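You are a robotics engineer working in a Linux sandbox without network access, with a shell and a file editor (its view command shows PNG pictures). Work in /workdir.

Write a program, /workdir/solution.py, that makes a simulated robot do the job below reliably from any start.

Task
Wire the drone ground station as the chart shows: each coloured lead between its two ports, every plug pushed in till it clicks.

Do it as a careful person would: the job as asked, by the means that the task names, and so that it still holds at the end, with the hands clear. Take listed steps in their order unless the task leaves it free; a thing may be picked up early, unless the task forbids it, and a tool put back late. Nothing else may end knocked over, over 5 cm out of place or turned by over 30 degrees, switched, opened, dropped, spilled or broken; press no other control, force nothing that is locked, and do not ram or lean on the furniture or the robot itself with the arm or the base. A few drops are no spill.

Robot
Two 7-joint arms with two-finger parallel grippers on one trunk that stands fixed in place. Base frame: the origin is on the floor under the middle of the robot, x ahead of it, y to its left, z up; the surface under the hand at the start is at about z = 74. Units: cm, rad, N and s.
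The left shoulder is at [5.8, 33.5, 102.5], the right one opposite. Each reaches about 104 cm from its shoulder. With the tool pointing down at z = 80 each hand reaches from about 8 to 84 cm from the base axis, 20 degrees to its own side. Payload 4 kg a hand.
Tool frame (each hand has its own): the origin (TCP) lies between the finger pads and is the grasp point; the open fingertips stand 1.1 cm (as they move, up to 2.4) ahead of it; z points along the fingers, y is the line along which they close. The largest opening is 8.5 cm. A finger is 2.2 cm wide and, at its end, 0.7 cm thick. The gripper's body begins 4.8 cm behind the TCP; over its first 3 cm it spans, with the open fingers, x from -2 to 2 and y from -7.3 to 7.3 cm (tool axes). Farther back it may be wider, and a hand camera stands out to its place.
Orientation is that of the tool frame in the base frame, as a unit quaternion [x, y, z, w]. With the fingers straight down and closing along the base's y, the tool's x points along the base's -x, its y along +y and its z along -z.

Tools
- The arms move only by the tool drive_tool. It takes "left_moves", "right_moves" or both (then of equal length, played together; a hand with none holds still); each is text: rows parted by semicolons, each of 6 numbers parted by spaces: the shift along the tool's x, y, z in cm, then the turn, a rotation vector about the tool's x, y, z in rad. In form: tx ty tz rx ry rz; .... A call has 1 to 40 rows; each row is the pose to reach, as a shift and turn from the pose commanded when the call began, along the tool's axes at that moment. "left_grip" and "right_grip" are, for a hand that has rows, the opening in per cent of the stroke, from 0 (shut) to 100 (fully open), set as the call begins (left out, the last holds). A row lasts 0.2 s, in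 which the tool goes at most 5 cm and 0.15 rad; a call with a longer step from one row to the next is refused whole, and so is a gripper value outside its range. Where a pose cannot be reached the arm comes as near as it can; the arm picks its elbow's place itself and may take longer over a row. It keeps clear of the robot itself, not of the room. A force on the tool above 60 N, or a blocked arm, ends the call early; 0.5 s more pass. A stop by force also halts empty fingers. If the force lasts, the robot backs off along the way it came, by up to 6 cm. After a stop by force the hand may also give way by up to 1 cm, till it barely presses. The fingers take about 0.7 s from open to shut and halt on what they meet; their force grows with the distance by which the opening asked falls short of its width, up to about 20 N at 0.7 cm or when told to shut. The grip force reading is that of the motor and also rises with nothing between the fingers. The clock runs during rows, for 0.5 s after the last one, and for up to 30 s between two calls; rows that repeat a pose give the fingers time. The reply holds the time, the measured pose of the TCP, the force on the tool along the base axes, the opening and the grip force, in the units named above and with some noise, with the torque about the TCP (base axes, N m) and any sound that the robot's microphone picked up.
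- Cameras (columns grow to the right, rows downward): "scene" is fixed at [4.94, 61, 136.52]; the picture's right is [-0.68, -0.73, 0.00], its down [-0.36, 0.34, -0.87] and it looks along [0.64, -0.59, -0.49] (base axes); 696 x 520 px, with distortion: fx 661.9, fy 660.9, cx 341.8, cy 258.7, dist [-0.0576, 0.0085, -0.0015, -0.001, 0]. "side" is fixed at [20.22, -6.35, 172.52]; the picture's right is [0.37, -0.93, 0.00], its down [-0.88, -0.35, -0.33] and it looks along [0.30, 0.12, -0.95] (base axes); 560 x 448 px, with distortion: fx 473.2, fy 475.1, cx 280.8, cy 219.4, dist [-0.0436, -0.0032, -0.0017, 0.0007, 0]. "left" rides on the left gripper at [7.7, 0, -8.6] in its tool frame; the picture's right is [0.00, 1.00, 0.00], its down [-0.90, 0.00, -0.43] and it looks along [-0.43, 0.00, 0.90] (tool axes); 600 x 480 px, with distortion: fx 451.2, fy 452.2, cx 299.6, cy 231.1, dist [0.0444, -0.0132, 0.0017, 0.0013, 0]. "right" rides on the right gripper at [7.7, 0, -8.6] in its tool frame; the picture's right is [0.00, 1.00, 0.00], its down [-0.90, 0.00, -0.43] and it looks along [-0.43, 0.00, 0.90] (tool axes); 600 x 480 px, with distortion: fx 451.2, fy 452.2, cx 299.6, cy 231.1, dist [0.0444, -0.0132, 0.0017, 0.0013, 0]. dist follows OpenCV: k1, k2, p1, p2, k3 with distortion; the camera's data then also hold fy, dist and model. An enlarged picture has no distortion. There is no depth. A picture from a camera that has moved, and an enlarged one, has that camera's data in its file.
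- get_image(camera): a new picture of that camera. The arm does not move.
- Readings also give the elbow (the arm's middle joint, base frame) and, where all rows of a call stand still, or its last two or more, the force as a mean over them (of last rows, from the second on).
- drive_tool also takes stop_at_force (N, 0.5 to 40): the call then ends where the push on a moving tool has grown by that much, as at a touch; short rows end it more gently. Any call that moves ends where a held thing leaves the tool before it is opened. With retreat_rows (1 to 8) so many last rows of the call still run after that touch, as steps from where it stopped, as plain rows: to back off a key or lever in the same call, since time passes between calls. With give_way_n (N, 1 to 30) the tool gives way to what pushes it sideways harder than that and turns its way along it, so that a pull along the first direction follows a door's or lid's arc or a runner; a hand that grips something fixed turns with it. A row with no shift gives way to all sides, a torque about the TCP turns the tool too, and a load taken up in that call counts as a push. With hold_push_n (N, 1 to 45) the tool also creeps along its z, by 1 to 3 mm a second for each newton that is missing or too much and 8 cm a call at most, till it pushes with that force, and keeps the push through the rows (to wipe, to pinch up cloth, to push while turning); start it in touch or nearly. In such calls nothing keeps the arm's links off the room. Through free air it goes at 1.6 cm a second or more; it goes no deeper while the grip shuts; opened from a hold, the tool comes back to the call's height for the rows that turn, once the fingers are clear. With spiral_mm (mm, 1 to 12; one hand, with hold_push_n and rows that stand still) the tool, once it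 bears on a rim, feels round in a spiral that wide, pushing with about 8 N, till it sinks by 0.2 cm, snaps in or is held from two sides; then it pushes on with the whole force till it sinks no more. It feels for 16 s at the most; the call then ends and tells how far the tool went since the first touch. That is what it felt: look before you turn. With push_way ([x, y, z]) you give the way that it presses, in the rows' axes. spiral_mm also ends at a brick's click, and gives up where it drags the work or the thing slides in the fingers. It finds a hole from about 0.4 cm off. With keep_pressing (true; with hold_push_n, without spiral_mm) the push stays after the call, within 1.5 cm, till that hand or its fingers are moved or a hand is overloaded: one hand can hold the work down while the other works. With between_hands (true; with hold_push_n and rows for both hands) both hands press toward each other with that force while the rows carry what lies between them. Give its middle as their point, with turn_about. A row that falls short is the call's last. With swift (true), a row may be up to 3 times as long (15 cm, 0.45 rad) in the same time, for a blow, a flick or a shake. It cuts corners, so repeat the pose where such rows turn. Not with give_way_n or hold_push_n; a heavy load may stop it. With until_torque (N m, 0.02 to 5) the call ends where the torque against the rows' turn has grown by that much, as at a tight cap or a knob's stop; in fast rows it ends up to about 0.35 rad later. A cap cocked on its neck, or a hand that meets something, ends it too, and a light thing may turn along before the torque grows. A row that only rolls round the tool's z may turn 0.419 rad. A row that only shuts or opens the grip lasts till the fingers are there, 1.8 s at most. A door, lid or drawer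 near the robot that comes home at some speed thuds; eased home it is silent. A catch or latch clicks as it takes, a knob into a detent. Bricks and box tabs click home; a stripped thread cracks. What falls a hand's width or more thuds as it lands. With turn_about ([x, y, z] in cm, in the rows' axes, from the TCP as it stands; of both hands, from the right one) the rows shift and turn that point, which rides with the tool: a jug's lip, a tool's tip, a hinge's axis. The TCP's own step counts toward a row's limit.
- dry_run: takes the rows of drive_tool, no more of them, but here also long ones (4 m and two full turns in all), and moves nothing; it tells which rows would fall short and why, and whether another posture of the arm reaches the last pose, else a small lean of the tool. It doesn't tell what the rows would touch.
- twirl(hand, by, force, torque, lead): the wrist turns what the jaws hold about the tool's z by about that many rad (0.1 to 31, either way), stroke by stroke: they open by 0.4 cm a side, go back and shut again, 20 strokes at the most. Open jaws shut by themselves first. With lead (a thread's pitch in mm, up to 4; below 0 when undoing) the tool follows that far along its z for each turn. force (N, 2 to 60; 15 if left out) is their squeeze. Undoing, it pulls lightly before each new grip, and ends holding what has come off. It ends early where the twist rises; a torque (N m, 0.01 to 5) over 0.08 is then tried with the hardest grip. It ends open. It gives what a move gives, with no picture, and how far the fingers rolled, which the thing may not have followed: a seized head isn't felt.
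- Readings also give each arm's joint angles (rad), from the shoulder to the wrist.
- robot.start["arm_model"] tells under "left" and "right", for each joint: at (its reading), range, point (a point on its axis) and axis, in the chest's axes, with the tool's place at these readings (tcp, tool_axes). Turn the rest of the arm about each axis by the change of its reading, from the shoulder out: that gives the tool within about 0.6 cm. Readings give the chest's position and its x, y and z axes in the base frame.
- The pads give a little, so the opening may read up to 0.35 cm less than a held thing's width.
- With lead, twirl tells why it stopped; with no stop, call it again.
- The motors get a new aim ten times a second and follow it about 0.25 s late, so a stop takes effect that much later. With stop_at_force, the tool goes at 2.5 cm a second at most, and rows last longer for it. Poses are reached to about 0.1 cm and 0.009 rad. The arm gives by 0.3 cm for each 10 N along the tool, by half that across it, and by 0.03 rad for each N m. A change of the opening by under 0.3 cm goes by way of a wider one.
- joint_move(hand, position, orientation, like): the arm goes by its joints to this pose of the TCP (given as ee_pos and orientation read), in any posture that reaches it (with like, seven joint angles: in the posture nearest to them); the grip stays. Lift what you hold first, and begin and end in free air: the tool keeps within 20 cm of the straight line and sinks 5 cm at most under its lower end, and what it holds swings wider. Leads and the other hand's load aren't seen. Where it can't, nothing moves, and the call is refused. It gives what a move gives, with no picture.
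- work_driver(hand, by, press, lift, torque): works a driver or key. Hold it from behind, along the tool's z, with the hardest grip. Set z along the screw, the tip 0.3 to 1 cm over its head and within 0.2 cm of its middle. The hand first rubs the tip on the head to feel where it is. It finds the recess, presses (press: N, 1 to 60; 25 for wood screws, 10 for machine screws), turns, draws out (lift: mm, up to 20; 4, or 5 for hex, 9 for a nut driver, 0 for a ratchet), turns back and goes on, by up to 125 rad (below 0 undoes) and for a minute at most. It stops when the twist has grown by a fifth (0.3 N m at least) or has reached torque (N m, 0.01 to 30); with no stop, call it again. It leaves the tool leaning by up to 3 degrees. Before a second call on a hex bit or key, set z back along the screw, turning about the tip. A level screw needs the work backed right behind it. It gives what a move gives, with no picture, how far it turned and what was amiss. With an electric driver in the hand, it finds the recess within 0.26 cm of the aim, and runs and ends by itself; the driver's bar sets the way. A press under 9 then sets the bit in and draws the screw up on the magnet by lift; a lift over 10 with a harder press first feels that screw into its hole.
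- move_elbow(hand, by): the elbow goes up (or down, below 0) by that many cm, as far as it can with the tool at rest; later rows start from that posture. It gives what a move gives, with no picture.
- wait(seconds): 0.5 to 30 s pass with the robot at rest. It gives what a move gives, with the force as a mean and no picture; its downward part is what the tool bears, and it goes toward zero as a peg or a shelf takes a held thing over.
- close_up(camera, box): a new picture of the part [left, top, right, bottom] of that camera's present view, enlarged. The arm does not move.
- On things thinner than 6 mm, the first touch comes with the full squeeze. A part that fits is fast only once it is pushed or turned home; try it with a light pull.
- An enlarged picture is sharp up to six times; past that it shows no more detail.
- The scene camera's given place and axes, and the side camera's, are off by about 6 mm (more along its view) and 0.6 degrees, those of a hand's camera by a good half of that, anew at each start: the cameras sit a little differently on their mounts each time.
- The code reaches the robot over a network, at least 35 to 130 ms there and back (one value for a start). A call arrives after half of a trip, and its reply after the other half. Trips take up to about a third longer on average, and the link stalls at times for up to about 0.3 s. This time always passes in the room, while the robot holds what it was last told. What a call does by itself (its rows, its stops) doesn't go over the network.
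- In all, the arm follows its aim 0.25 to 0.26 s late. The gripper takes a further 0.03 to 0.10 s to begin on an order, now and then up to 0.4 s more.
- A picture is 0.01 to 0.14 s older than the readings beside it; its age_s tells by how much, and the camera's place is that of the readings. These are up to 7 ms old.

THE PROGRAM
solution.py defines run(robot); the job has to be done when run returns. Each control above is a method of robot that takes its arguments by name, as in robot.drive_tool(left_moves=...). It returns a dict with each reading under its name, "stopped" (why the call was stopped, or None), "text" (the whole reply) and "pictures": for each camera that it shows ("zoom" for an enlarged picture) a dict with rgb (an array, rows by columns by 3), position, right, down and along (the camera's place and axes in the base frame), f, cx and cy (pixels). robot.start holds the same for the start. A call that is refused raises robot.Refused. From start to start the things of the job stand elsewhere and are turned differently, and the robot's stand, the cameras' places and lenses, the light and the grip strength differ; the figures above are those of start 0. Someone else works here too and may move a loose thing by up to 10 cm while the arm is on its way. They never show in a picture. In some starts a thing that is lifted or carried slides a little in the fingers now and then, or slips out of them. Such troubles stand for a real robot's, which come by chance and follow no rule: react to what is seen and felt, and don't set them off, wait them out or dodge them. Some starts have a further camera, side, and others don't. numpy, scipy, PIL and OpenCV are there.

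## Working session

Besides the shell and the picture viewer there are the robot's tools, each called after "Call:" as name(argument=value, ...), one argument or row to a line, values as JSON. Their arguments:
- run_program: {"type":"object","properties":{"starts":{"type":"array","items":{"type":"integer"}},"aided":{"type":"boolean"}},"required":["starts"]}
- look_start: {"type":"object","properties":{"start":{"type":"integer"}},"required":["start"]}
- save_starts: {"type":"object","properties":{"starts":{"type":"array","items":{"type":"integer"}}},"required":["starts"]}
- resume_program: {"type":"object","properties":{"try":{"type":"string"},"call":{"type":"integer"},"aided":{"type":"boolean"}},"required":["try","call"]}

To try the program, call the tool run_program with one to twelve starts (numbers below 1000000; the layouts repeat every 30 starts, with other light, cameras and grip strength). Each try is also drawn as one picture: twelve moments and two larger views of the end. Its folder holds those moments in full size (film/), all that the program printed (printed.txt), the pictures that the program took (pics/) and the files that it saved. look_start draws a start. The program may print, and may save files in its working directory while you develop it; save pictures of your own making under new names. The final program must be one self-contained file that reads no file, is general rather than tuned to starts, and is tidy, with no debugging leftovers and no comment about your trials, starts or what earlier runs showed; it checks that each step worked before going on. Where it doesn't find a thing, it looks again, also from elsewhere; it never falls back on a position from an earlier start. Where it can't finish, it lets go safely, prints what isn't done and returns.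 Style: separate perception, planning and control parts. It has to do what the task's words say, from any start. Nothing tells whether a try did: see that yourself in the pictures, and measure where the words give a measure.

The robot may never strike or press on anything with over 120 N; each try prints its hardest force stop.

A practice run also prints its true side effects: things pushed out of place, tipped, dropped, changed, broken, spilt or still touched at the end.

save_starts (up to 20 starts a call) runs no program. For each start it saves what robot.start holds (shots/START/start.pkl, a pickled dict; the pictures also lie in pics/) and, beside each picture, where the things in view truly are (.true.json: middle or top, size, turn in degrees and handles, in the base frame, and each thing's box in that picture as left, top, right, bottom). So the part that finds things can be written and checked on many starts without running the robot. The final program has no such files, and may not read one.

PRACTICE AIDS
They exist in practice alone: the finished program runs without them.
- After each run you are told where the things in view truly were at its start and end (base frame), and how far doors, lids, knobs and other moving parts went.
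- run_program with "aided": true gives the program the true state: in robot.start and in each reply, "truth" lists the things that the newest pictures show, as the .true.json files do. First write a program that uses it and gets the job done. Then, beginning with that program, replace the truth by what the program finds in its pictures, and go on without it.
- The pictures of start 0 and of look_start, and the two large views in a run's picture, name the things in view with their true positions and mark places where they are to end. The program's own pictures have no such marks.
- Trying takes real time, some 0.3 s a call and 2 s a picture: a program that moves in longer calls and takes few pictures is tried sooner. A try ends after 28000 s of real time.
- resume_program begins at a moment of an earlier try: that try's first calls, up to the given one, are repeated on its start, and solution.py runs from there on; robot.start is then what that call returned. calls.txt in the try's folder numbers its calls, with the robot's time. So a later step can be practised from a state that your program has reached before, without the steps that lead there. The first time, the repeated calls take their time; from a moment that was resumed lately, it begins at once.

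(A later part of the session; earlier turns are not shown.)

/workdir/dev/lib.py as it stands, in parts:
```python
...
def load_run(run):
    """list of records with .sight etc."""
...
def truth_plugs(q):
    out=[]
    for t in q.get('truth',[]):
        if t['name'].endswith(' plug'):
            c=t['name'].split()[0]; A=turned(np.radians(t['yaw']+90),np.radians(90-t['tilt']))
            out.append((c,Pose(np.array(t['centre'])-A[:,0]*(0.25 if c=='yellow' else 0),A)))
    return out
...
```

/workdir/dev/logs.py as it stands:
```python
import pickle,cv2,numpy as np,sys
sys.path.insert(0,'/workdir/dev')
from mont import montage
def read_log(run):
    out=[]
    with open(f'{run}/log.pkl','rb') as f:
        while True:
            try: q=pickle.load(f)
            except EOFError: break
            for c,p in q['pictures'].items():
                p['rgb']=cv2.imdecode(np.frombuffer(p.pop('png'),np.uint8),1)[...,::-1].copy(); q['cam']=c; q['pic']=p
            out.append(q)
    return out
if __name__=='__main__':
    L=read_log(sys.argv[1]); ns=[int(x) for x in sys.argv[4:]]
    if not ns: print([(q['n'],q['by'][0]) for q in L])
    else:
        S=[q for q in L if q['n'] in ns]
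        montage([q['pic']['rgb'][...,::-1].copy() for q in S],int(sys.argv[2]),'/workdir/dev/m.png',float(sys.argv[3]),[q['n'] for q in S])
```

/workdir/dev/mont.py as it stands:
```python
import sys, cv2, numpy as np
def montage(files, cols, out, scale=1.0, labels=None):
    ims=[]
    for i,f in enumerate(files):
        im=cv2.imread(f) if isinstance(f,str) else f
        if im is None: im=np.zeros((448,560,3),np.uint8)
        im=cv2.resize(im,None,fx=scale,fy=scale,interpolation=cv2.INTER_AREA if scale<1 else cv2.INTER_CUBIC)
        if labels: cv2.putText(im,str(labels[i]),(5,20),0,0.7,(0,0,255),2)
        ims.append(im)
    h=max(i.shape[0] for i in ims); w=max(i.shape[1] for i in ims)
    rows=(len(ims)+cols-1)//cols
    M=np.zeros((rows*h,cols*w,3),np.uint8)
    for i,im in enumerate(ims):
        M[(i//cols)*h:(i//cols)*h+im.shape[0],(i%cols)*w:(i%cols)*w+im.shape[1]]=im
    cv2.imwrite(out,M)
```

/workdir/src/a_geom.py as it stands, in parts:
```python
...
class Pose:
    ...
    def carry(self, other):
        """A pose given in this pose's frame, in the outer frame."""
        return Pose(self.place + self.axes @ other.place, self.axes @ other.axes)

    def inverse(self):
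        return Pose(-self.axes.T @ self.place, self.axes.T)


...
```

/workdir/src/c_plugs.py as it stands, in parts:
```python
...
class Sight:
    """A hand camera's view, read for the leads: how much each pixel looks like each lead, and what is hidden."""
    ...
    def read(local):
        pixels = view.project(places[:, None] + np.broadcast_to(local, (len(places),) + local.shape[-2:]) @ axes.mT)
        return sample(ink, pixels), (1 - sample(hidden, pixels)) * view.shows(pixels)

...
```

Call:
run_program(
  starts=[0,3,10],
  aided=true,
)

```text
start 0: the program ran to its end; ended at 339 s after 237 calls; force stops 0; side effects: none; picture: runs/010_start0/film.png
truly, at the start (base frame, cm): black lead middle [41.0, 5.6, 74.3]; black plug middle [59.0, 23.0, 74.7], turned -106.0 degrees; black plug middle [47.3, -18.4, 74.7], turned -106.0 degrees; yellow lead middle [45.3, 1.3, 74.3]; yellow plug middle [58.0, 17.4, 74.7], turned -91.0 degrees; yellow plug middle [53.8, -15.2, 74.7], turned -89.0 degrees; red lead middle [43.8, -2.4, 74.3]; red plug middle [48.2, 10.9, 74.7], turned -74.0 degrees; red plug middle [56.5, -10.0, 74.7], turned -71.0 degrees; white lead middle [47.2, 2.9, 74.3]; white plug middle [54.9, 8.0, 74.6], turned -101.0 degrees; white plug middle [52.4, -4.8, 74.6], turned -101.0 degrees; battery cell middle [49.8, -34.4, 78.0], turned -90.0 degrees; battery cell middle [55.0, -34.4, 78.0], turned -90.0 degrees; battery cell middle [60.2, -34.4, 78.0], turned -90.0 degrees; battery cell middle [49.8, -39.6, 78.0], turned -90.0 degrees
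truly, at the end (base frame, cm): black lead middle [48.1, -4.0, 75.0]; black plug middle [62.5, 7.2, 77.5], turned -90.0 degrees; black plug middle [62.5, -21.5, 77.6], turned -90.0 degrees; yellow lead middle [52.8, 4.8, 75.9]; yellow plug middle [62.7, 20.6, 77.6], turned -90.0 degrees; yellow plug middle [62.7, -0.8, 77.6], turned -90.0 degrees; red lead middle [52.6, 18.6, 75.8]; red plug middle [62.5, 26.0, 77.6], turned -90.0 degrees; red plug middle [62.5, 12.6, 77.6], turned -90.0 degrees; white lead middle [55.5, -10.7, 76.4]; white plug middle [62.5, -6.2, 77.6], turned -90.0 degrees; white plug middle [62.5, -15.1, 77.6], turned -90.0 degrees; battery cell middle [49.8, -34.4, 78.0], turned -90.0 degrees; battery cell middle [49.8, -39.6, 78.0], turned -90.0 degrees; battery cell middle [55.0, -34.4, 78.0], turned -90.0 degrees; battery cell middle [55.0, -39.6, 78.0], turned -90.0 degrees
yellow plug clicked into recorder VIDEO IN
black plug clicked into monitor DC IN
red plug clicked into receiver DC IN
red plug clicked into supply DC A
white plug clicked into monitor SCREEN
black plug clicked into supply DC B
yellow plug clicked into receiver VIDEO OUT
white plug clicked into recorder SCREEN
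All eight plugs are in.

start 3: the program ran to its end; ended at 679 s after 489 calls; force stops 0; side effects: none; picture: runs/010_start3/film.png
truly, at the start (base frame, cm): black lead middle [21.8, 13.8, 74.2]; black plug middle [35.6, 34.4, 74.7], turned -94.0 degrees; black plug middle [32.6, -8.5, 74.7], turned -94.0 degrees; yellow lead middle [27.0, 11.2, 74.3]; yellow plug middle [35.9, 28.9, 74.7], turned -83.0 degrees; yellow plug middle [39.9, -3.9, 74.7], turned -83.0 degrees; red lead middle [33.6, 4.2, 74.4]; red plug middle [44.4, 13.0, 74.7], turned -101.0 degrees; red plug middle [40.1, -9.6, 74.7], turned -101.0 degrees; white lead middle [37.8, 11.7, 74.3]; white plug middle [44.3, 18.3, 74.6], turned -89.0 degrees; white plug middle [44.5, 5.3, 74.6], turned -89.0 degrees; battery cell middle [40.0, -24.4, 78.0], turned -90.0 degrees; battery cell middle [34.8, -24.4, 78.0], turned -90.0 degrees; battery cell middle [45.2, -24.4, 78.0], turned -90.0 degrees; battery cell middle [40.0, -29.6, 78.0], turned -90.0 degrees
truly, at the end (base frame, cm): black lead middle [34.1, 7.2, 75.1]; black plug middle [47.5, 17.2, 77.6], turned -91.0 degrees; black plug middle [47.5, -11.5, 77.5], turned -90.0 degrees; yellow lead middle [36.5, 24.4, 75.6]; yellow plug middle [47.3, 30.6, 77.6], turned -91.0 degrees; yellow plug middle [47.7, 9.2, 77.6], turned -90.0 degrees; red lead middle [34.0, 25.8, 75.3]; red plug middle [28.0, 28.5, 74.9], turned -131.0 degrees; red plug middle [47.5, 22.6, 77.6], turned -90.0 degrees; white lead middle [31.3, -0.3, 74.6]; white plug middle [37.5, 6.5, 74.6], turned -86.0 degrees; white plug middle [38.2, -6.6, 74.7], turned -89.0 degrees; cell spacer middle [32.1, -46.0, 76.0], turned -90.0 degrees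; contact board middle [25.9, -46.0, 76.3], turned -90.0 degrees; pack parts board middle [29.0, -46.0, 74.7], turned -90.0 degrees; battery cell middle [34.8, -29.6, 78.0], turned -90.0 degrees
yellow plug clicked into recorder VIDEO IN
yellow plug clicked into receiver VIDEO OUT
red plug clicked into supply DC A
black plug clicked into monitor DC IN
black plug clicked into supply DC B
Not done: too many attempts failed. Still without a plug: receiver DC IN, recorder SCREEN, monitor SCREEN.

start 10: the program ran to its end; ended at 583 s after 373 calls; force stops 0; side effects: none; picture: runs/010_start10/film.png
truly, at the start (base frame, cm): black lead middle [45.1, -2.7, 74.3]; black plug middle [59.7, 17.3, 74.7], turned -96.0 degrees; black plug middle [55.1, -25.5, 74.7], turned -96.0 degrees; yellow lead middle [51.8, -2.9, 74.3]; yellow plug middle [62.6, 13.8, 74.7], turned -89.0 degrees; yellow plug middle [63.2, -19.1, 74.7], turned -91.0 degrees; red lead middle [49.1, -2.1, 74.5]; red plug middle [57.4, 9.8, 74.7], turned -87.0 degrees; red plug middle [58.6, -13.2, 74.7], turned -88.0 degrees; white lead middle [55.9, -1.6, 74.3]; white plug middle [63.5, 3.6, 74.6], turned -100.0 degrees; white plug middle [61.2, -9.2, 74.6], turned -100.0 degrees; battery cell middle [54.8, -39.4, 78.0], turned -90.0 degrees; battery cell middle [60.0, -39.4, 78.0], turned -90.0 degrees; battery cell middle [54.8, -44.6, 78.0], turned -90.0 degrees; battery cell middle [65.2, -39.4, 78.0], turned -90.0 degrees
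truly, at the end (base frame, cm): black lead middle [52.0, -11.5, 75.1]; black plug middle [67.5, 2.2, 77.7], turned -91.0 degrees; black plug middle [67.5, -26.5, 77.5], turned -90.0 degrees; yellow lead middle [55.6, 6.8, 77.3]; yellow plug middle [67.7, 15.6, 77.6], turned -90.0 degrees; yellow plug middle [67.7, -5.8, 77.6], turned -90.0 degrees; red lead middle [57.7, 9.1, 75.5]; red plug middle [67.4, 20.9, 77.6], turned -86.0 degrees; red plug middle [66.1, 3.2, 74.7], turned -63.0 degrees; white lead middle [59.6, -18.7, 75.6]; white plug middle [67.4, -20.0, 77.7], turned -92.0 degrees; white plug middle [59.2, -15.2, 75.2], turned -60.0 degrees; battery cell middle [54.8, -44.6, 78.0], turned -90.0 degrees; contact board middle [45.9, -61.0, 76.3], turned -90.0 degrees; battery cell middle [54.8, -39.4, 78.0], turned -90.0 degrees; cell spacer middle [52.1, -61.0, 76.0], turned -90.0 degrees
yellow plug clicked into recorder VIDEO IN
black plug clicked into monitor DC IN
red plug clicked into receiver DC IN
yellow plug clicked into receiver VIDEO OUT
white plug clicked into monitor SCREEN
red plug clicked into supply DC A
black plug clicked into supply DC B
Not done: too many attempts failed. Still without a plug: recorder SCREEN.
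```

```bash
cd /workdir; ls runs
```

```text
003_start0
004_start0
005_start0
005_start10
005_start3
006_start3
007_start0
008_start0
009_start0
010_start0
010_start10
010_start3
```

```bash
cd /workdir; cut -c1-230 runs/010_start3/log.txt | head -120
```

```text
#20 t=28 calibration [18, 17] 0.14 [48.95 13.2  73.97] [0, 0, 1, 1, 1, 2, 2, 2, 2, 2, 3, 3, 3, 3, 3, 3, 4, 4, 4, 4, 4, 4, 4, 5, 5, 5, 5, 5, 5, 6, 6, 6, 6, 7, 7]
#30 t=41 survey r -8.9,-22.7,-11 s0.91 | r -4.7,0.0,-7 s0.86 | b -13.4,21.3,-5 s0.87 | b -16.3,-21.6,-2 s0.84 | y -9.3,-17.0,5 s0.92 | y -13.3,15.8,10 s0.86 | w -4.3,5.4,3 s0.83 | w -3.9,-7.7,1 s0.83
#31 t=41 hover y -9.3,-17.0,5 s0.92 ->4 right (0.2, -0.15, 1.2) direct cost 0.19 clutter 0.02
#34 t=47 take y -9.3,-17.0,7 s0.91 ->4 right (0.2, -0.15, 1.2) direct cost 0.20 clutter 0.03
#38 t=54 picked 0.0 1.41
#40 t=57 held 0.76 [-0.03  0.    0.03] [ 0.   -0.01  0.  ]
#43 t=62 push False False 1.37 [-1.  -0.8 -0.3]
#46 t=64 held 0.75 [-0.04  0.    0.05] [0.   0.02 0.  ]
#49 t=71 push True True 0.03 [-1.8 -0.4  0.4]
#50 t=73 pull [ 4.1  2.5 -2. ]
#55 t=78 survey r -10.0,-21.6,-15 s0.92 | r -4.6,-0.0,-16 s0.91 | b -16.3,-21.7,-3 s0.86 | b -13.4,21.2,-5 s0.82 | y -13.3,15.8,-0 s0.92 | w -4.5,5.3,2 s0.91 | w -4.2,-7.8,0 s0.90
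#56 t=78 hover w -4.2,-7.8,0 s0.90 ->6 right (0.45, -0.15, 1.2) direct cost 0.50 clutter 0.00
#59 t=84 take w -4.0,-7.7,1 s0.84 ->6 right (0.45, -0.15, 1.2) direct cost 0.62 clutter 0.00
#63 t=91 picked -0.02 2.06
#65 t=93 held 0.57 [0.06 0.   0.14] [0.   0.31 0.  ]
#66 t=93 lay down [-11.2 -17.    2.7]
#72 t=102 survey r -10.0,-21.5,-5 s0.92 | r -10.2,-8.1,-52 s0.80 | b -13.4,21.3,-5 s0.88 | b -16.3,-21.6,-2 s0.80 | y -13.3,15.9,-1 s0.92 | w -10.5,-3.9,7 s0.91 | w -10.2,-17.0,0 s0.87
#76 t=102 hover w -10.2,-17.0,0 s0.87 ->6 right (0.45, -0.15, 1.2) direct cost 1.43 clutter 0.00
#79 t=108 hover b -13.4,21.3,-5 s0.88 ->3 right (0.2, -0.15, 1.2) direct cost 1.16 clutter 0.00
#86 t=117 survey r -10.0,-21.5,-6 s0.91 | r -10.3,-8.1,-55 s0.90 | b -13.4,21.2,-6 s0.86 | b -16.4,-21.6,177 s0.56 | y -13.3,15.8,-1 s0.92 | w -10.4,-4.0,5 s0.84 | w -5.8,33.3,-179 s0.66
#88 t=117 hover y -13.3,15.8,-1 s0.92 ->1 left (0.0, -0.9, 1.2) direct cost 2.70 clutter 0.01
#93 t=125 take y -13.2,15.9,-0 s0.91 ->1 left (0.0, -0.9, 1.2) direct cost 2.30 clutter 0.01
#97 t=133 picked -0.09 1.39
#99 t=135 held 0.53 [-0.05  0.   -0.05] [ 0.   -0.11  0.  ]
#100 t=135 lay down [-7.9 17.   2.5]
#106 t=143 survey r -10.0,-21.5,-5 s0.92 | r -10.2,-8.1,-53 s0.81 | b -13.4,21.3,-4 s0.89 | b -16.3,-21.6,-2 s0.80 | y -7.2,17.1,-8 s0.92 | w -10.5,-3.9,5 s0.91 | w -10.2,-17.1,-4 s0.73
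#107 t=143 hover y -7.2,17.1,-8 s0.92 ->1 left (0.2, -0.15, 1.2) direct cost 0.72 clutter 0.00
#110 t=149 take y -7.1,17.0,-8 s0.91 ->1 left (0.2, -0.15, 1.2) direct cost 0.72 clutter 0.00
#114 t=157 picked -0.06 1.43
#116 t=159 held 0.59 [-0.11  0.    0.14] [0.   0.09 0.  ]
#119 t=164 push False False 0.55 [-0.5 -2.6  0.2]
#120 t=165 pull [ 6.6 -0.8 -4.7]
#125 t=171 survey r -10.0,-21.5,-5 s0.90 | r -10.2,-8.1,-51 s0.88 | b -13.3,21.3,-6 s0.89 | b -16.3,-21.6,-2 s0.81 | w -10.4,-3.9,5 s0.91 | w -10.2,-17.1,-3 s0.74
#127 t=171 hover w -10.2,-17.1,-3 s0.74 ->6 right (0.45, -0.15, 1.2) direct cost 2.11 clutter 0.00
#131 t=181 take w -10.3,-17.0,2 s0.85 ->6 right (0.45, -0.15, 1.2) direct cost 1.53 clutter 0.00
#135 t=189 picked -0.12 2.12
#137 t=190 held 0.54 [0.11 0.   0.37] [0.   0.32 0.  ]
#138 t=190 lay down [-15.2 -13.    2.7]
#144 t=200 survey r -10.0,-21.5,-6 s0.92 | r -10.3,-7.8,-51 s0.81 | b -13.3,21.3,-5 s0.82 | b -16.3,-21.6,-1 s0.80 | w -13.9,-13.2,9 s0.89 | w -10.6,-4.5,-18 s0.87
#145 t=200 hover w -13.9,-13.2,9 s0.89 ->6 right (0.45, -0.15, 1.2) direct cost 1.07 clutter 0.00
#148 t=205 take w -13.0,-13.0,6 s0.78 ->6 right (0.45, -0.15, 1.2) direct cost 1.28 clutter 0.00
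#152 t=213 picked -0.11 2.12
#154 t=215 held 0.59 [ 0.03  0.   -0.08] [0.   0.32 0.  ]
#155 t=215 lay down [-12.2 -17.    2.7]
#161 t=224 survey r -10.0,-21.5,-5 s0.92 | r -10.2,-8.0,-46 s0.88 | b -13.3,21.3,-6 s0.87 | b -16.3,-21.6,-1 s0.78 | w -10.7,-4.3,3 s0.91 | w -11.8,-17.1,-3 s0.79
#162 t=224 hover w -11.8,-17.1,-3 s0.79 ->6 right (0.45, -0.15, 1.2) direct cost 1.67 clutter 0.01
#165 t=229 take w -11.2,-16.9,2 s0.80 ->6 right (0.45, -0.15, 1.2) direct cost 1.44 clutter 0.00
#169 t=237 picked -0.04 2.11
#171 t=238 held 0.59 [ 0.03  0.   -0.03] [0.   0.29 0.  ]
#172 t=238 lay down [-11.2 -17.    2.7]
#178 t=247 survey r -10.0,-21.5,-6 s0.92 | r -10.3,-8.0,-47 s0.88 | b -13.4,21.3,-5 s0.85 | b -16.3,-21.6,-1 s0.81 | w -10.7,-4.3,3 s0.91 | w -10.8,-17.1,-4 s0.78
#179 t=247 hover w -10.8,-17.1,-4 s0.78 ->6 right (0.45, -0.15, 1.2) direct cost 1.65 clutter 0.00
#182 t=253 take w -10.1,-17.0,1 s0.78 ->6 right (0.45, -0.15, 1.2) direct cost 1.49 clutter 0.00
#186 t=260 picked -0.12 2.14
#188 t=262 held 0.53 [ 0.01  0.   -0.04] [0.   0.29 0.  ]
#189 t=262 lay down [-13.2 -17.    2.7]
#195 t=271 survey r -10.0,-21.5,-6 s0.92 | r -10.2,-8.0,-47 s0.90 | b -13.4,21.3,-5 s0.88 | b -16.3,-21.6,-2 s0.81 | w -10.6,-4.3,3 s0.91 | w -12.8,-17.1,-4 s0.81
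#196 t=271 hover w -12.8,-17.1,-4 s0.81 ->6 right (0.45, -0.15, 1.2) direct cost 1.45 clutter 0.01
#199 t=276 take w -12.2,-16.9,1 s0.77 ->6 right (0.45, -0.15, 1.2) direct cost 1.51 clutter 0.00
#203 t=284 picked 0.01 2.11
#205 t=285 held 0.53 [ 0.03  0.   -0.04] [0.   0.29 0.  ]
#206 t=285 lay down [-11.2 -17.    2.7]
#212 t=294 survey r -10.0,-21.5,-5 s0.92 | r -10.2,-8.0,-46 s0.88 | b -13.4,21.3,-5 s0.86 | b -16.3,-21.6,-2 s0.80 | w -10.7,-4.3,3 s0.91 | w -10.9,-17.1,-3 s0.79
#213 t=294 hover w -10.9,-17.1,-3 s0.79 ->6 right (0.45, -0.15, 1.2) direct cost 1.72 clutter 0.01
#216 t=300 take w -10.3,-16.9,2 s0.78 ->6 right (0.45, -0.15, 1.2) direct cost 1.50 clutter 0.00
#220 t=307 picked 0.0 2.11
#222 t=309 held 0.53 [ 0.02  0.   -0.03] [0.  0.3 0. ]
#223 t=309 lay down [-13.2 -17.    2.7]
#229 t=318 survey r -10.0,-21.5,-5 s0.92 | r -10.2,-8.0,-46 s0.87 | b -13.4,21.3,-5 s0.87 | b -16.3,-21.6,-2 s0.80 | w -10.6,-4.3,5 s0.91 | w -12.8,-17.1,-1 s0.84
#230 t=318 hover w -12.8,-17.1,-1 s0.84 ->6 right (0.45, -0.15, 1.2) direct cost 1.48 clutter 0.01
#233 t=323 take w -12.0,-17.0,2 s0.78 ->6 right (0.45, -0.15, 1.2) direct cost 1.53 clutter 0.00
#237 t=331 picked -0.09 2.11
#239 t=332 held 0.54 [ 0.02  0.   -0.05] [0.  0.3 0. ]
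#240 t=332 lay down [-11.2 -17.    2.7]
#246 t=342 survey r -10.0,-21.5,-5 s0.92 | r -10.2,-8.0,-47 s0.89 | b -13.4,21.3,-5 s0.89 | b -16.3,-21.6,-2 s0.82 | w -10.6,-4.3,4 s0.91 | w -10.6,-17.0,-3 s0.78
#247 t=342 hover w -10.6,-17.0,-3 s0.78 ->6 right (0.45, -0.15, 1.2) direct cost 1.51 clutter 0.00
#250 t=347 take w -10.0,-16.9,2 s0.78 ->6 right (0.45, -0.15, 1.2) direct cost 1.50 clutter 0.00
#254 t=354 picked -0.03 2.1
#256 t=356 held 0.51 [ 0.01  0.   -0.06] [0.  0.3 0. ]
#257 t=356 lay down [-13.2 -17.    2.7]
#263 t=365 survey r -10.0,-21.5,-5 s0.92 | r -10.2,-8.1,-46 s0.86 | b -13.4,21.3,-5 s0.84 | b -16.3,-21.6,-1 s0.79 | w -10.6,-4.2,6 s0.90 | w -12.8,-17.0,-2 s0.81
#264 t=365 hover w -12.8,-17.0,-2 s0.81 ->6 right (0.45, -0.15, 1.2) direct cost 1.46 clutter 0.00
#267 t=371 take w -12.1,-16.9,2 s0.78 ->6 right (0.45, -0.15, 1.2) direct cost 1.50 clutter 0.00
#271 t=379 picked -0.02 2.13
#273 t=380 held 0.57 [ 0.02  0.   -0.02] [0.  0.3 0. ]
#274 t=380 lay down [-11.2 -17.    2.7]
#280 t=389 survey r -10.0,-21.5,-5 s0.92 | r -10.2,-8.0,-47 s0.88 | b -13.4,21.3,-5 s0.86 | b -16.3,-21.6,-2 s0.80 | w -10.6,-4.2,5 s0.91 | w -10.6,-17.0,-1 s0.81
#281 t=389 hover w -10.6,-17.0,-1 s0.81 ->6 right (0.45, -0.15, 1.2) direct cost 1.51 clutter 0.00
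#284 t=395 take w -9.9,-16.8,3 s0.78 ->6 right (0.45, -0.15, 1.2) direct cost 1.50 clutter 0.00
#288 t=402 picked -0.07 2.11
#290 t=404 held 0.53 [ 0.01  0.   -0.03] [0.  0.3 0. ]
#291 t=404 lay down [-13.2 -17.    2.7]
#297 t=413 survey r -10.0,-21.5,-5 s0.92 | r -10.2,-8.1,-47 s0.88 | b -13.4,21.2,-5 s0.85 | b -16.3,-21.7,-1 s0.79 | w -10.6,-4.3,4 s0.91 | w -12.8,-17.1,-0 s0.87
#298 t=413 hover w -12.8,-17.1,-0 s0.87 ->6 right (0.45, -0.15, 1.2) direct cost 1.43 clutter 0.00
#301 t=418 take w -12.1,-16.9,2 s0.78 ->6 right (0.45, -0.15, 1.2) direct cost 1.48 clutter 0.00
#305 t=426 picked 0.12 2.07
#307 t=427 held 0.5 [ 0.05  0.   -0.05] [0.   0.29 0.  ]
#308 t=427 lay down [-11.2 -17.    2.7]
#314 t=437 survey r -10.0,-21.5,-5 s0.92 | r -10.2,-8.0,-47 s0.88 | b -13.4,21.3,-6 s0.86 | b -16.3,-21.6,-2 s0.80 | w -10.6,-4.3,4 s0.91 | w -31.4,23.5,90 s0.81
#315 t=437 hover r -10.0,-21.5,-5 s0.92 ->2 right (0.2, -0.15, 1.2) direct cost 3.25 clutter 0.00
#318 t=442 take r -10.0,-21.4,-6 s0.91 ->2 right (0.2, -0.15, 1.2) direct cost 3.28 clutter 0.01
#322 t=449 picked 0.05 1.39
#324 t=453 held 0.74 [-0.04  0.    0.  ] [ 0. -0.  0.]
#327 t=458 push False False 0.76 [-2.3 -2.8  2.8]
#330 t=461 held 0.72 [-0.05  0.    0.06] [0.   0.02 0.  ]
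#333 t=467 push True True 0.01 [-0.1  0.2  0.4]
#334 t=468 pull [ 2.4  1.5 -1.5]
#338 t=472 held 0.73 [-0.03  0.    0.02] [0. 0. 0.]
#341 t=478 push True True 0.02 [-0.9 -0.5 -0.9]
#342 t=479 pull [ 3.9  1.2 -0.1]
#347 t=485 survey r -12.2,-8.3,-93 s0.90 | b -13.4,21.2,-6 s0.82 | b -16.3,-21.6,-2 s0.82 | w -9.6,-3.8,-0 s0.90 | w -10.6,-17.1,-3 s0.75
#348 t=485 hover w -10.6,-17.1,-3 s0.75 ->6 right (0.45, -0.15, 1.2) direct cost 1.00 clutter 0.00
#351 t=490 take w -9.9,-16.9,2 s0.80 ->6 right (0.45, -0.15, 1.2) direct cost 0.89 clutter 0.00
#355 t=498 picked 0.03 2.13
#357 t=499 held 0.58 [ 0.05  0.   -0.01] [0.  0.3 0. ]
#358 t=499 lay down [-11.2 -21.    2.7]
#364 t=509 survey r -12.9,-8.4,-115 s0.89 | b -13.4,21.3,-5 s0.84 | b -16.3,-21.6,-2 s0.82 | w -8.8,-5.1,18 s0.78 | w -31.5,24.1,90 s0.67
#366 t=509 hover b -16.3,-21.6,-2 s0.82 ->7 right (0.45, -0.15, 1.2) direct cost 1.81 clutter 0.64
#370 t=515 take b -16.4,-21.6,-4 s0.89 ->7 right (0.45, -0.15, 1.2) direct cost 2.28 clutter 1.30
#374 t=522 picked 0.0 1.44
```

```bash
cd /workdir; cut -c1-230 runs/010_start10/log.txt | head -110
```

```text
#20 t=29 calibration [17, 17] 0.12 [68.99 -1.88 74.04] [0, 0, 1, 1, 1, 2, 2, 2, 2, 2, 3, 3, 3, 3, 3, 3, 4, 4, 4, 4, 4, 4, 4, 5, 5, 5, 5, 5, 5, 6, 6, 6, 7, 7]
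#24 t=34 survey r -11.6,11.7,4 s0.91 | r -10.4,-11.4,1 s0.91 | b -9.3,19.1,-5 s0.90 | b -13.8,-23.6,-4 s0.80 | y -6.6,15.7,4 s0.92 | y -6.0,-17.3,-4 s0.91 | w -5.3,5.5,-9 s0.92 | w -7.6,-7.4,-10 s0.92
#25 t=34 hover y -6.0,-17.3,-4 s0.91 ->4 right (0.2, -0.15, 1.2) direct cost 0.18 clutter 0.01
#28 t=40 take y -6.0,-17.3,-1 s0.91 ->4 right (0.2, -0.15, 1.2) direct cost 0.17 clutter 0.00
#32 t=48 picked -0.1 1.38
#34 t=51 held 0.79 [-0.05  0.    0.04] [0.   0.02 0.  ]
#37 t=56 push False True 0.08 [-0.4  1.  -0.5]
#38 t=58 pull [ 3.8  1.1 -2.3]
#43 t=64 survey r -7.6,-10.3,-11 s0.91 | r -11.8,11.9,0 s0.91 | b -9.3,19.1,-5 s0.89 | b -13.8,-23.6,-5 s0.78 | y -6.6,15.7,4 s0.91 | w -7.6,-7.3,-10 s0.89 | w -31.2,-25.7,-104 s0.70
#44 t=64 hover b -13.8,-23.6,-5 s0.78 ->7 right (0.45, -0.15, 1.2) direct cost 0.74 clutter 0.00
#47 t=70 take b -13.9,-23.6,-6 s0.91 ->7 right (0.45, -0.15, 1.2) direct cost 0.48 clutter 0.00
#51 t=78 picked -0.18 1.39
#53 t=80 held 0.28 [-0.01  0.   -0.  ] [0.   0.05 0.  ]
#55 t=82 held 0.79 [-0.01  0.    0.01] [0.   0.03 0.  ]
#58 t=88 push False True 0.13 [-1.9 -0.5  0.3]
#59 t=89 pull [ 7.6  0.6 -4.4]
#64 t=96 survey r -11.8,11.8,0 s0.92 | r -7.6,-10.3,-11 s0.91 | b -9.3,19.1,-5 s0.87 | y -6.6,15.7,4 s0.92 | w -5.3,5.5,-8 s0.92 | w -7.7,-7.3,-10 s0.88
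#65 t=96 hover r -11.8,11.8,0 s0.92 ->0 left (0.2, -0.15, 1.2) direct cost 0.57 clutter 0.00
#69 t=106 take r -11.8,11.8,-1 s0.91 ->0 left (0.2, -0.15, 1.2) direct cost 0.17 clutter 0.00
#73 t=114 picked -0.08 1.39
#75 t=116 held 0.8 [-0.04  0.    0.09] [0.   0.03 0.  ]
#78 t=122 push False True 0.11 [-1.3  0.3 -1.5]
#79 t=124 pull [ 7.1 -0.9 -4.7]
#84 t=130 survey r -9.8,-8.0,-43 s0.85 | b -9.3,19.1,-1 s0.83 | y -6.6,15.8,4 s0.92 | w -5.1,5.8,-20 s0.90 | w -7.4,-7.0,-24 s0.82
#85 t=130 hover y -6.6,15.8,4 s0.92 ->1 left (0.2, -0.15, 0.7) direct cost 3.35 clutter 0.00
#88 t=135 take y -6.6,15.7,1 s0.91 ->1 left (0.2, -0.15, 0.7) direct cost 3.46 clutter 0.04
#92 t=143 picked 0.09 1.37
#94 t=145 held 0.79 [-0.05  0.    0.07] [0.   0.03 0.  ]
#97 t=150 push False True 0.07 [-1.5  0.7  0. ]
#98 t=152 pull [ 6.7 -1.1 -2.8]
#103 t=158 survey r -10.5,-6.9,-55 s0.79 | b -9.4,19.1,-3 s0.81 | w -5.1,5.8,-20 s0.91 | w -7.5,-6.0,-17 s0.82
#104 t=158 hover w -5.1,5.8,-20 s0.91 ->5 left (0.45, -0.15, 1.2) direct cost 4.84 clutter 0.00
#107 t=163 take w -5.2,5.8,-24 s0.87 ->5 left (0.45, -0.15, 1.2) direct cost 4.94 clutter 0.00
#111 t=171 picked -0.02 2.09
#113 t=173 held 0.67 [-0.08  0.   -0.13] [ 0.  -0.2  0. ]
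#116 t=179 push False False 0.99 [-1.7 -0.6 -0.2]
#119 t=182 held 0.35 [-0.03  0.    0.03] [0.   0.03 0.  ]
#121 t=184 held 0.8 [-0.03  0.    0.23] [0.   0.22 0.  ]
#122 t=184 lay down [-15.2 -11.    2.7]
#128 t=194 survey r -10.7,-7.6,-50 s0.80 | b -9.3,19.1,-1 s0.83 | w -15.3,-5.2,123 s0.90 | w -14.3,-11.2,8 s0.77
#129 t=194 hover w -14.3,-11.2,8 s0.77 ->6 right (0.45, -0.55, 1.2) direct cost 1.80 clutter 0.33
#133 t=203 take w -14.1,-10.9,6 s0.81 ->6 right (0.45, -0.55, 0.7) direct cost 1.76 clutter 0.28
#137 t=211 picked -0.13 2.08
#139 t=213 held 0.58 [0.09 0.   0.64] [0.   0.25 0.  ]
#140 t=213 lay down [-12.6 -18.    2.7]
#146 t=222 survey r -10.7,-7.7,-51 s0.76 | b -9.2,19.1,1 s0.77 | w -11.5,-16.9,-27 s0.91 | w -15.1,-5.6,112 s0.88
#147 t=222 hover w -11.5,-16.9,-27 s0.91 ->6 right (0.45, -0.15, 1.2) direct cost 0.57 clutter 0.09
#150 t=228 take w -12.1,-16.5,-26 s0.74 ->6 right (0.45, 0.15, 1.2) direct cost 1.66 clutter 0.44
#154 t=236 picked 0.02 2.06
#156 t=238 held 0.5 [0.29 0.   0.58] [0.   0.51 0.  ]
#157 t=238 lay down [-10.9 -19.    2.7]
#163 t=248 survey r -10.6,-7.7,-51 s0.76 | b -9.2,19.0,0 s0.76 | w -10.3,-17.9,-24 s0.89 | w -15.1,-5.6,116 s0.82
#164 t=248 hover w -10.3,-17.9,-24 s0.89 ->6 right (0.45, -0.15, 1.2) direct cost 0.63 clutter 0.11
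#167 t=253 take w -10.2,-17.8,-24 s0.90 ->6 right (0.45, -0.15, 1.2) direct cost 0.50 clutter 0.00
#171 t=261 picked -0.04 2.14
#173 t=263 held 0.5 [0.11 0.   0.38] [0.   0.54 0.  ]
#174 t=263 lay down [-13.2 -13.    2.7]
#180 t=274 survey r -10.6,-7.7,-51 s0.77 | b -9.2,19.1,-1 s0.76 | w -15.4,-5.7,122 s0.91 | w -12.7,-13.6,0 s0.87
#181 t=274 hover w -12.7,-13.6,0 s0.87 ->6 right (0.45, -0.15, 1.2) direct cost 1.30 clutter 0.74
#184 t=279 take w -12.2,-13.5,-5 s0.86 ->6 right (0.45, -0.15, 1.2) direct cost 1.66 clutter 1.07
#188 t=287 picked -0.04 2.15
#190 t=288 held 0.24 [0.01 0.   0.02] [0.   0.18 0.  ]
#192 t=290 held 0.45 [0.01 0.   1.01] [0.   0.34 0.  ]
#193 t=290 lay down [-12.2 -18.    2.7]
#199 t=300 survey r -10.6,-7.7,-51 s0.83 | b -9.2,19.0,-2 s0.76 | w -17.6,-10.7,148 s0.92 | w -11.4,-18.4,2 s0.79
#200 t=300 hover w -11.4,-18.4,2 s0.79 ->6 right (0.45, -0.15, 1.2) direct cost 1.79 clutter 0.69
#203 t=306 take w -11.1,-18.1,-2 s0.88 ->6 right (0.45, -0.15, 1.2) direct cost 1.26 clutter 0.39
#207 t=314 picked 0.16 2.12
#209 t=316 held 0.45 [-0.03  0.    0.55] [0.   0.59 0.  ]
#210 t=316 lay down [-12.2 -13.    2.7]
#216 t=326 survey r -10.6,-7.6,-51 s0.83 | b -9.2,19.0,-1 s0.75 | w -17.4,-7.5,143 s0.91 | w -11.4,-13.5,13 s0.83
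#217 t=326 hover w -11.4,-13.5,13 s0.83 ->6 right (0.45, -0.15, 1.2) direct cost 1.34 clutter 0.69
#220 t=332 take w -11.1,-13.1,8 s0.89 ->6 right (0.45, -0.15, 1.2) direct cost 0.89 clutter 0.37
#224 t=340 picked 0.1 2.07
#226 t=341 held 0.39 [0.12 0.   0.61] [0.   0.51 0.  ]
#228 t=343 held 0.4 [0.09 0.   1.09] [0.   0.19 0.  ]
#229 t=343 lay down [-12.2 -18.    2.7]
#235 t=353 survey r -10.6,-7.7,-51 s0.83 | b -9.2,19.0,-1 s0.77 | w -17.2,-12.4,154 s0.92 | w -11.2,-18.0,-10 s0.83
#236 t=353 hover w -11.2,-18.0,-10 s0.83 ->6 right (0.45, -0.15, 1.2) direct cost 2.26 clutter 0.89
#239 t=359 take w -10.8,-17.9,-12 s0.85 ->6 right (0.45, -0.15, 1.2) direct cost 1.56 clutter 0.28
#243 t=367 picked 0.01 2.11
#245 t=369 held 0.44 [0.02 0.   0.18] [0.   0.15 0.  ]
#248 t=375 push False True -0.42 [-1.9 -0.8  0.6]
#249 t=376 pull [ 7.8  1.  -3.7]
#254 t=383 survey r -10.6,-7.7,-51 s0.82 | b -9.2,19.0,-0 s0.77 | w -31.4,-25.7,-91 s0.87
#255 t=383 hover w -31.4,-25.7,-91 s0.87 ->5 right (0.2, -0.15, 1.2) direct cost 1.17 clutter 0.00
#259 t=393 survey r -10.6,-7.7,-51 s0.80 | b -9.3,19.0,-0 s0.77 | w -31.4,-25.6,-92 s0.87
#260 t=393 hover r -10.6,-7.7,-51 s0.80 ->2 right (0.45, -0.55, 1.2) direct cost 2.79 clutter 1.80
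#263 t=399 take r -10.7,-7.7,-53 s0.85 ->2 right (0.45, -0.55, 1.2) direct cost 1.85 clutter 0.96
#267 t=407 picked 0.11 1.43
#269 t=410 held 0.71 [-0.03  0.    0.08] [0.   0.04 0.  ]
#272 t=416 push False True 0.12 [-1.1 -0.1  0.7]
#273 t=417 pull [ 5.2  0.6 -1.9]
#278 t=423 survey b -9.3,19.2,-2 s0.79 | w -31.4,-25.7,-89 s0.81
#279 t=423 hover w -31.4,-25.7,-89 s0.81 ->5 right (0.45, -0.15, 1.2) direct cost 2.18 clutter 0.00
#283 t=433 survey b -9.3,19.1,4 s0.77 | w -11.0,-17.5,-154 s0.79
#284 t=433 hover w -11.0,-17.5,-154 s0.79 ->5 right (0.0, -0.9, 1.2) direct cost 2.04 clutter 0.01
#287 t=441 take w -11.5,-17.6,-157 s0.92 ->5 right (0.0, -0.9, 1.2) direct cost 1.99 clutter 0.22
#291 t=448 picked -0.17 2.07
#293 t=455 held 0.75 [-0.24  0.   -0.11] [ 0.   -0.06  0.  ]
#294 t=455 lay down [-10.9 -10.    2.5]
#300 t=465 survey b -9.3,19.1,-1 s0.76 | w -31.2,-25.6,-98 s0.73
#301 t=465 hover w -31.2,-25.6,-98 s0.73 ->5 right (0.2, -0.55, 1.2) direct cost 3.86 clutter 0.02
#305 t=475 survey b -9.3,19.1,-2 s0.77 | w -31.2,-25.6,-103 s0.71
#306 t=475 hover b -9.3,19.1,-2 s0.77 ->3 right (0.45, -0.9, 1.2) direct cost 5.44 clutter 3.88
#309 t=480 hover w -31.2,-25.6,-103 s0.71 ->5 right (0.2, 0.15, 1.2) direct cost 5.49 clutter 0.00
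#313 t=489 survey b -9.2,19.2,-2 s0.76 | w -31.4,-26.0,-89 s0.80
#314 t=489 hover b -9.2,19.2,-2 s0.76 ->3 right (0.45, -0.9, 1.2) direct cost 6.67 clutter 5.08
#317 t=494 hover w -31.4,-26.0,-89 s0.80 ->5 right (0.45, -0.55, 1.2) direct cost 7.02 clutter 0.02
#321 t=503 survey b -9.3,19.1,-4 s0.76 | w -31.4,15.7,94 s0.69
```

```bash
cd /workdir; f(){ awk -v a=$2 -v b=$3 '$1>=a && $1<=b' runs/$1/trace.txt | sed 's/\[[0-9]*\] //; s/ j \[[^]]*\]//' | cut -c1-330; }; f 010_start3 41 53; f 010_start3 117 123; f 010_start3 325 343; tail -22 runs/010_start10/log.txt | cut -c1-260; grep -E "push|pull|held|check" runs/010_start0/log.txt | cut -c1-300
```

```text
41 58.5 drive r {} [44.71, 9.38, 79.57] F [0.8, 0.0, -0.2] w 1.41 []
42 59.3 drive r {} [44.82, 9.35, 79.59] F [0.5, -0.2, 0.1] w 1.41 []
43 61.5 drive r {'stop_at_force': 16} [45.59, 9.32, 79.55] F [-1.0, -0.8, -0.3] w 1.41 ["stopped in row 8 (right hand): the force on the tool changed by as much as was asked; the commanded pose now lies on the row's line, as far along as the tool got"]
44 62.6 drive r {} [43.97, 9.3, 79.6] F [-0.3, -0.9, -0.2] w 1.41 []
45 64.2 drive r {} [39.68, 9.35, 80.49] F [0.2, -0.4, 0.7] w 1.41 []
46 get_image r []
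47 65.9 drive r {} [45.0, 9.48, 79.46] F [0.0, 0.2, 0.8] w 1.41 []
48 66.6 drive r {} [44.92, 9.17, 79.45] F [-1.1, -0.9, 0.0] w 1.41 []
49 71.2 drive r {'hold_push_n': 18, 'spiral_mm': 5, 'push_way': [-0.98, 0.0, 0.21]} [46.94, 9.23, 79.6] F [-1.8, -0.4, 0.4] w 1.41 ['the right tool went since the first touch: [0.65, 0.03, 0.12]', 'heard: snap', 'stopped in row 3 (right hand): it sank and bears again, or is held from two sides; the commanded pose is now the meas
50 72.6 drive r {} [46.93, 9.22, 79.59] F [4.1, 2.5, -2.0] w 1.41 []
51 73.4 drive r {} [46.94, 9.23, 79.6] F [0.2, -0.1, 0.2] w 1.41 []
52 74.5 drive r {'right_grip': 30.59} [46.94, 9.23, 79.61] F [0.4, -0.4, -0.6] w 2.62 []
53 76.3 drive r {} [45.52, 9.43, 93.5] F [0.1, -1.1, 0.5] w 2.62 []
117 160.4 drive l {} [44.73, 30.64, 79.29] F [-0.6, 0.0, -0.5] w 1.43 []
118 161.2 drive l {} [44.7, 30.7, 79.31] F [-1.0, 0.3, 0.4] w 1.43 []
119 163.7 drive l {'stop_at_force': 16} [46.24, 30.63, 79.25] F [-0.5, -2.6, 0.2] w 1.43 ["stopped in row 10 (left hand): the force on the tool changed by as much as was asked; the commanded pose now lies on the row's line, as far along as the tool got"]
120 165.1 drive l {} [46.23, 30.62, 79.24] F [6.6, -0.8, -4.7] w 1.43 []
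121 165.8 drive l {} [46.23, 30.63, 79.25] F [2.6, -2.6, -2.7] w 1.43 []
122 167.4 drive l {'left_grip': 30.59} [46.23, 30.63, 79.26] F [0.2, -0.4, 0.0] w 2.59 []
123 169.2 drive l {} [43.77, 30.68, 93.02] F [-0.2, 0.1, 0.0] w 2.59 []
325 454.8 drive r {} [45.49, 22.66, 79.71] F [-0.7, 0.0, 0.2] w 1.39 []
326 455.6 drive r {} [45.23, 22.74, 79.49] F [0.2, -0.7, 0.8] w 1.39 []
327 457.9 drive r {'stop_at_force': 16} [46.22, 22.61, 79.61] F [-2.3, -2.8, 2.8] w 1.39 ["stopped in row 9 (right hand): the force on the tool changed by as much as was asked; the commanded pose now lies on the row's line, as far along as the tool got"]
328 459.1 drive r {} [44.43, 22.79, 79.53] F [-0.4, -0.3, 0.0] w 1.39 []
329 460.6 drive r {} [39.72, 22.76, 80.56] F [-1.1, 1.0, 0.2] w 1.39 []
330 get_image r []
331 462.3 drive r {} [45.31, 22.8, 79.43] F [0.2, 0.6, 0.2] w 1.39 []
332 463.1 drive r {} [45.47, 22.7, 79.57] F [0.0, 0.9, -0.3] w 1.39 []
333 466.7 drive r {'hold_push_n': 18, 'spiral_mm': 5, 'push_way': [-0.98, 0.0, 0.22]} [46.98, 22.65, 79.67] F [-0.1, 0.2, 0.4] w 1.39 ['the right tool went since the first touch: [0.75, 0.06, 0.1]', 'heard: snap', 'stopped in row 3 (right hand): it sank and bears again, or is held from two sides; the commanded pose is now the me
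334 468.1 drive r {} [46.97, 22.65, 79.66] F [2.4, 1.5, -1.5] w 1.39 []
335 468.8 drive r {} [46.97, 22.65, 79.67] F [0.0, 0.2, 0.2] w 1.39 []
336 470.2 drive r {} [44.48, 22.67, 79.57] F [0.4, -0.3, 0.2] w 1.39 ['heard: pop']
337 471.8 drive r {} [39.76, 22.67, 80.62] F [-0.3, 0.5, -0.7] w 1.39 []
338 get_image r []
339 473.4 drive r {} [45.38, 22.76, 79.5] F [1.0, 0.5, -0.6] w 1.39 []
340 474.2 drive r {} [45.54, 22.63, 79.51] F [0.0, 0.4, -0.5] w 1.39 []
341 477.6 drive r {'hold_push_n': 18, 'spiral_mm': 5, 'push_way': [-0.98, 0.0, 0.22]} [46.99, 22.68, 79.64] F [-0.9, -0.5, -0.9] w 1.39 ['the right tool went since the first touch: [0.73, 0.06, 0.11]', 'heard: snap', 'stopped in row 3 (right hand): it sank and bears again, or is held from two sides; the commanded pose is now the
342 478.9 drive r {} [46.98, 22.68, 79.63] F [3.9, 1.2, -0.1] w 1.39 []
343 479.7 drive r {} [46.99, 22.69, 79.64] F [2.1, -0.6, 0.8] w 1.39 []
#309 t=480 hover w -31.2,-25.6,-103 s0.71 ->5 right (0.2, 0.15, 1.2) direct cost 5.49 clutter 0.00
#313 t=489 survey b -9.2,19.2,-2 s0.76 | w -31.4,-26.0,-89 s0.80
#314 t=489 hover b -9.2,19.2,-2 s0.76 ->3 right (0.45, -0.9, 1.2) direct cost 6.67 clutter 5.08
#317 t=494 hover w -31.4,-26.0,-89 s0.80 ->5 right (0.45, -0.55, 1.2) direct cost 7.02 clutter 0.02
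#321 t=503 survey b -9.3,19.1,-4 s0.76 | w -31.4,15.7,94 s0.69
#324 t=503 hover w -31.4,15.7,94 s0.69 ->5 right (0.2, -0.15, 1.2) direct cost 3.62 clutter 0.00
#328 t=513 survey b -9.3,19.1,2 s0.80 | w -31.2,-25.5,-101 s0.73
#329 t=513 hover b -9.3,19.1,2 s0.80 ->3 right (0.45, -0.9, 1.2) direct cost 3.97 clutter 2.46
#332 t=518 take b -9.3,19.2,-1 s0.86 ->3 right (0.45, -0.9, 1.2) direct cost 6.68 clutter 5.30
#336 t=526 picked 0.07 1.36
#338 t=528 held 0.22 [0. 0. 0.] [0.   0.04 0.  ]
#340 t=530 held 0.64 [-0.12  0.    0.05] [ 0.   -0.01  0.  ]
#343 t=536 push False True 0.2 [-2.  -0.9  0. ]
#344 t=538 pull [ 6.1  1.7 -3.4]
#349 t=544 survey w -31.4,-25.8,-89 s0.82
#350 t=544 hover w -31.4,-25.8,-89 s0.82 ->5 right (0.45, 0.15, 1.2) direct cost 8.55 clutter 0.00
#354 t=554 survey w -31.4,15.9,94 s0.71
#357 t=554 hover w -31.4,15.9,94 s0.71 ->5 right (0.45, -0.15, 1.2) direct cost 5.38 clutter 0.00
#362 t=560 take w -31.6,14.7,90 s0.46 ->5 right (0.45, -0.15, 1.2) direct cost 8.81 clutter 2.93
#365 t=566 pick failed -0.03 0.0 [-0.8 -0.1  0.4]
#369 t=573 survey w -31.2,-25.6,-100 s0.74
#370 t=573 hover w -31.2,-25.6,-100 s0.74 ->5 right (0.2, -0.9, 1.2) direct cost 10.43 clutter 0.11
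#34 t=49 held 0.82 [-0.05  0.    0.06] [0.   0.02 0.  ]
#37 t=55 push False True 0.14 [-1.   0.1 -1. ]
#38 t=56 pull [ 5.5  0.4 -0.7]
#54 t=78 held 0.21 [ 0.01  0.   -0.04] [0.   0.05 0.  ]
#56 t=80 held 0.78 [-0.01  0.    0.  ] [0.   0.03 0.  ]
#59 t=86 push False True 0.07 [-1.9  0.1  0.2]
#60 t=88 pull [ 6.   1.4 -1.6]
#77 t=115 held 0.76 [-0.09  0.    0.03] [0.   0.03 0.  ]
#80 t=121 push False True 0.08 [-2.4  1.1 -1.3]
#81 t=122 pull [ 7.6  0.7 -4.7]
#107 t=165 held 0.71 [-0.02  0.    0.28] [0.  0.3 0. ]
#124 t=189 held 0.73 [-0.02  0.    0.01] [0.   0.04 0.  ]
#127 t=195 push False True 0.02 [-0.1  0.6 -0.7]
#128 t=197 pull [ 5.6  2.4 -3. ]
#143 t=218 held 0.35 [0.02 0.   0.02] [0.   0.28 0.  ]
#145 t=220 held 0.36 [0.01 0.   0.01] [0.  0.3 0. ]
#148 t=226 push False True -0.75 [0.1 0.  0.3]
#149 t=228 pull [ 7.4  1.1 -2.6]
#187 t=264 held 0.75 [-0.02  0.   -0.14] [ 0.   -0.07  0.  ]
#190 t=269 push False True 0.06 [-1.2  0.3 -0.5]
#191 t=271 pull [ 6.7 -2.8 -3.3]
#206 t=292 held 0.79 [-0.07  0.   -0.01] [0.   0.01 0.  ]
#209 t=298 push False True 0.13 [-1.9  2.1  1. ]
#210 t=299 pull [ 7.2  1.3 -5.4]
#225 t=320 held 0.79 [-0.01  0.   -0.03] [ 0.   -0.01  0.  ]
#228 t=325 push False True 0.14 [-1.9  0.2  2.2]
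#229 t=326 pull [ 4.9 -1.  -0.4]
#236 t=334 check [(0, 0.92, -0.05), (1, 0.92, -0.0), (2, 0.91, -0.15), (3, 0.85, 0.25), (4, 0.92, 0.15), (5, 0.73, 0.2), (6, 0.0, -0.3), (7, 0.0, -0.3), (6, 0.58, 0.15), (7, 0.75, 0.15)]
```

```bash
cd /workdir; cat > dev/held.py <<'EOF'
exec(open('dev/lib.py').read())
ims=[];lab=[]
for a in sys.argv[1:]:
    run,ns=a.split(':'); st,L=load_run(run)
    for n in map(int,ns.split(',')):
        q=L[n]; s=Sight(q['view'],st,q['w']); T=truth_plugs(q)
        im=q['view'].rgb[...,::-1].copy()[170:400,215:395]
        ims.append(cv2.resize(im,None,fx=1.4,fy=1.4,interpolation=cv2.INTER_CUBIC)); lab.append(n)
        if T:
            c,tp=min(T,key=lambda x:np.linalg.norm(x[1].place-s.tool.place))
            u=s.tool.inverse().carry(tp); print(n,c,u.place.round(2),np.degrees(np.arctan2(u.axes[2,0],-u.axes[0,0])).round())
montage(ims,6,'dev/m.png',1.0,lab)
EOF
python3 dev/held.py 010_start3:65,99,116,137,154,171 010_start10:53,113,139,156,173,209
```

```text
65 white [ 0.25 -0.    2.18] 26.0
99 yellow [-0.85 -0.05  1.78] 0.0
116 yellow [-0.31  0.05  1.98] 11.0
137 white [-0.31 -0.04  2.43] 26.0
154 white [0.68 0.03 1.93] 28.0
171 white [ 0.53 -0.01  2.01] 26.0
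53 black [-0.24 -0.01  2.3 ] 26.0
113 white [ 0.13 -0.03  2.29] 26.0
139 white [-0.37 -0.    2.01] 23.0
156 white [-0.18  0.03  2.28] 33.0
173 white [ 0.08 -0.03  2.12] 33.0
209 white [0.23 0.03 2.2 ] 36.0
```

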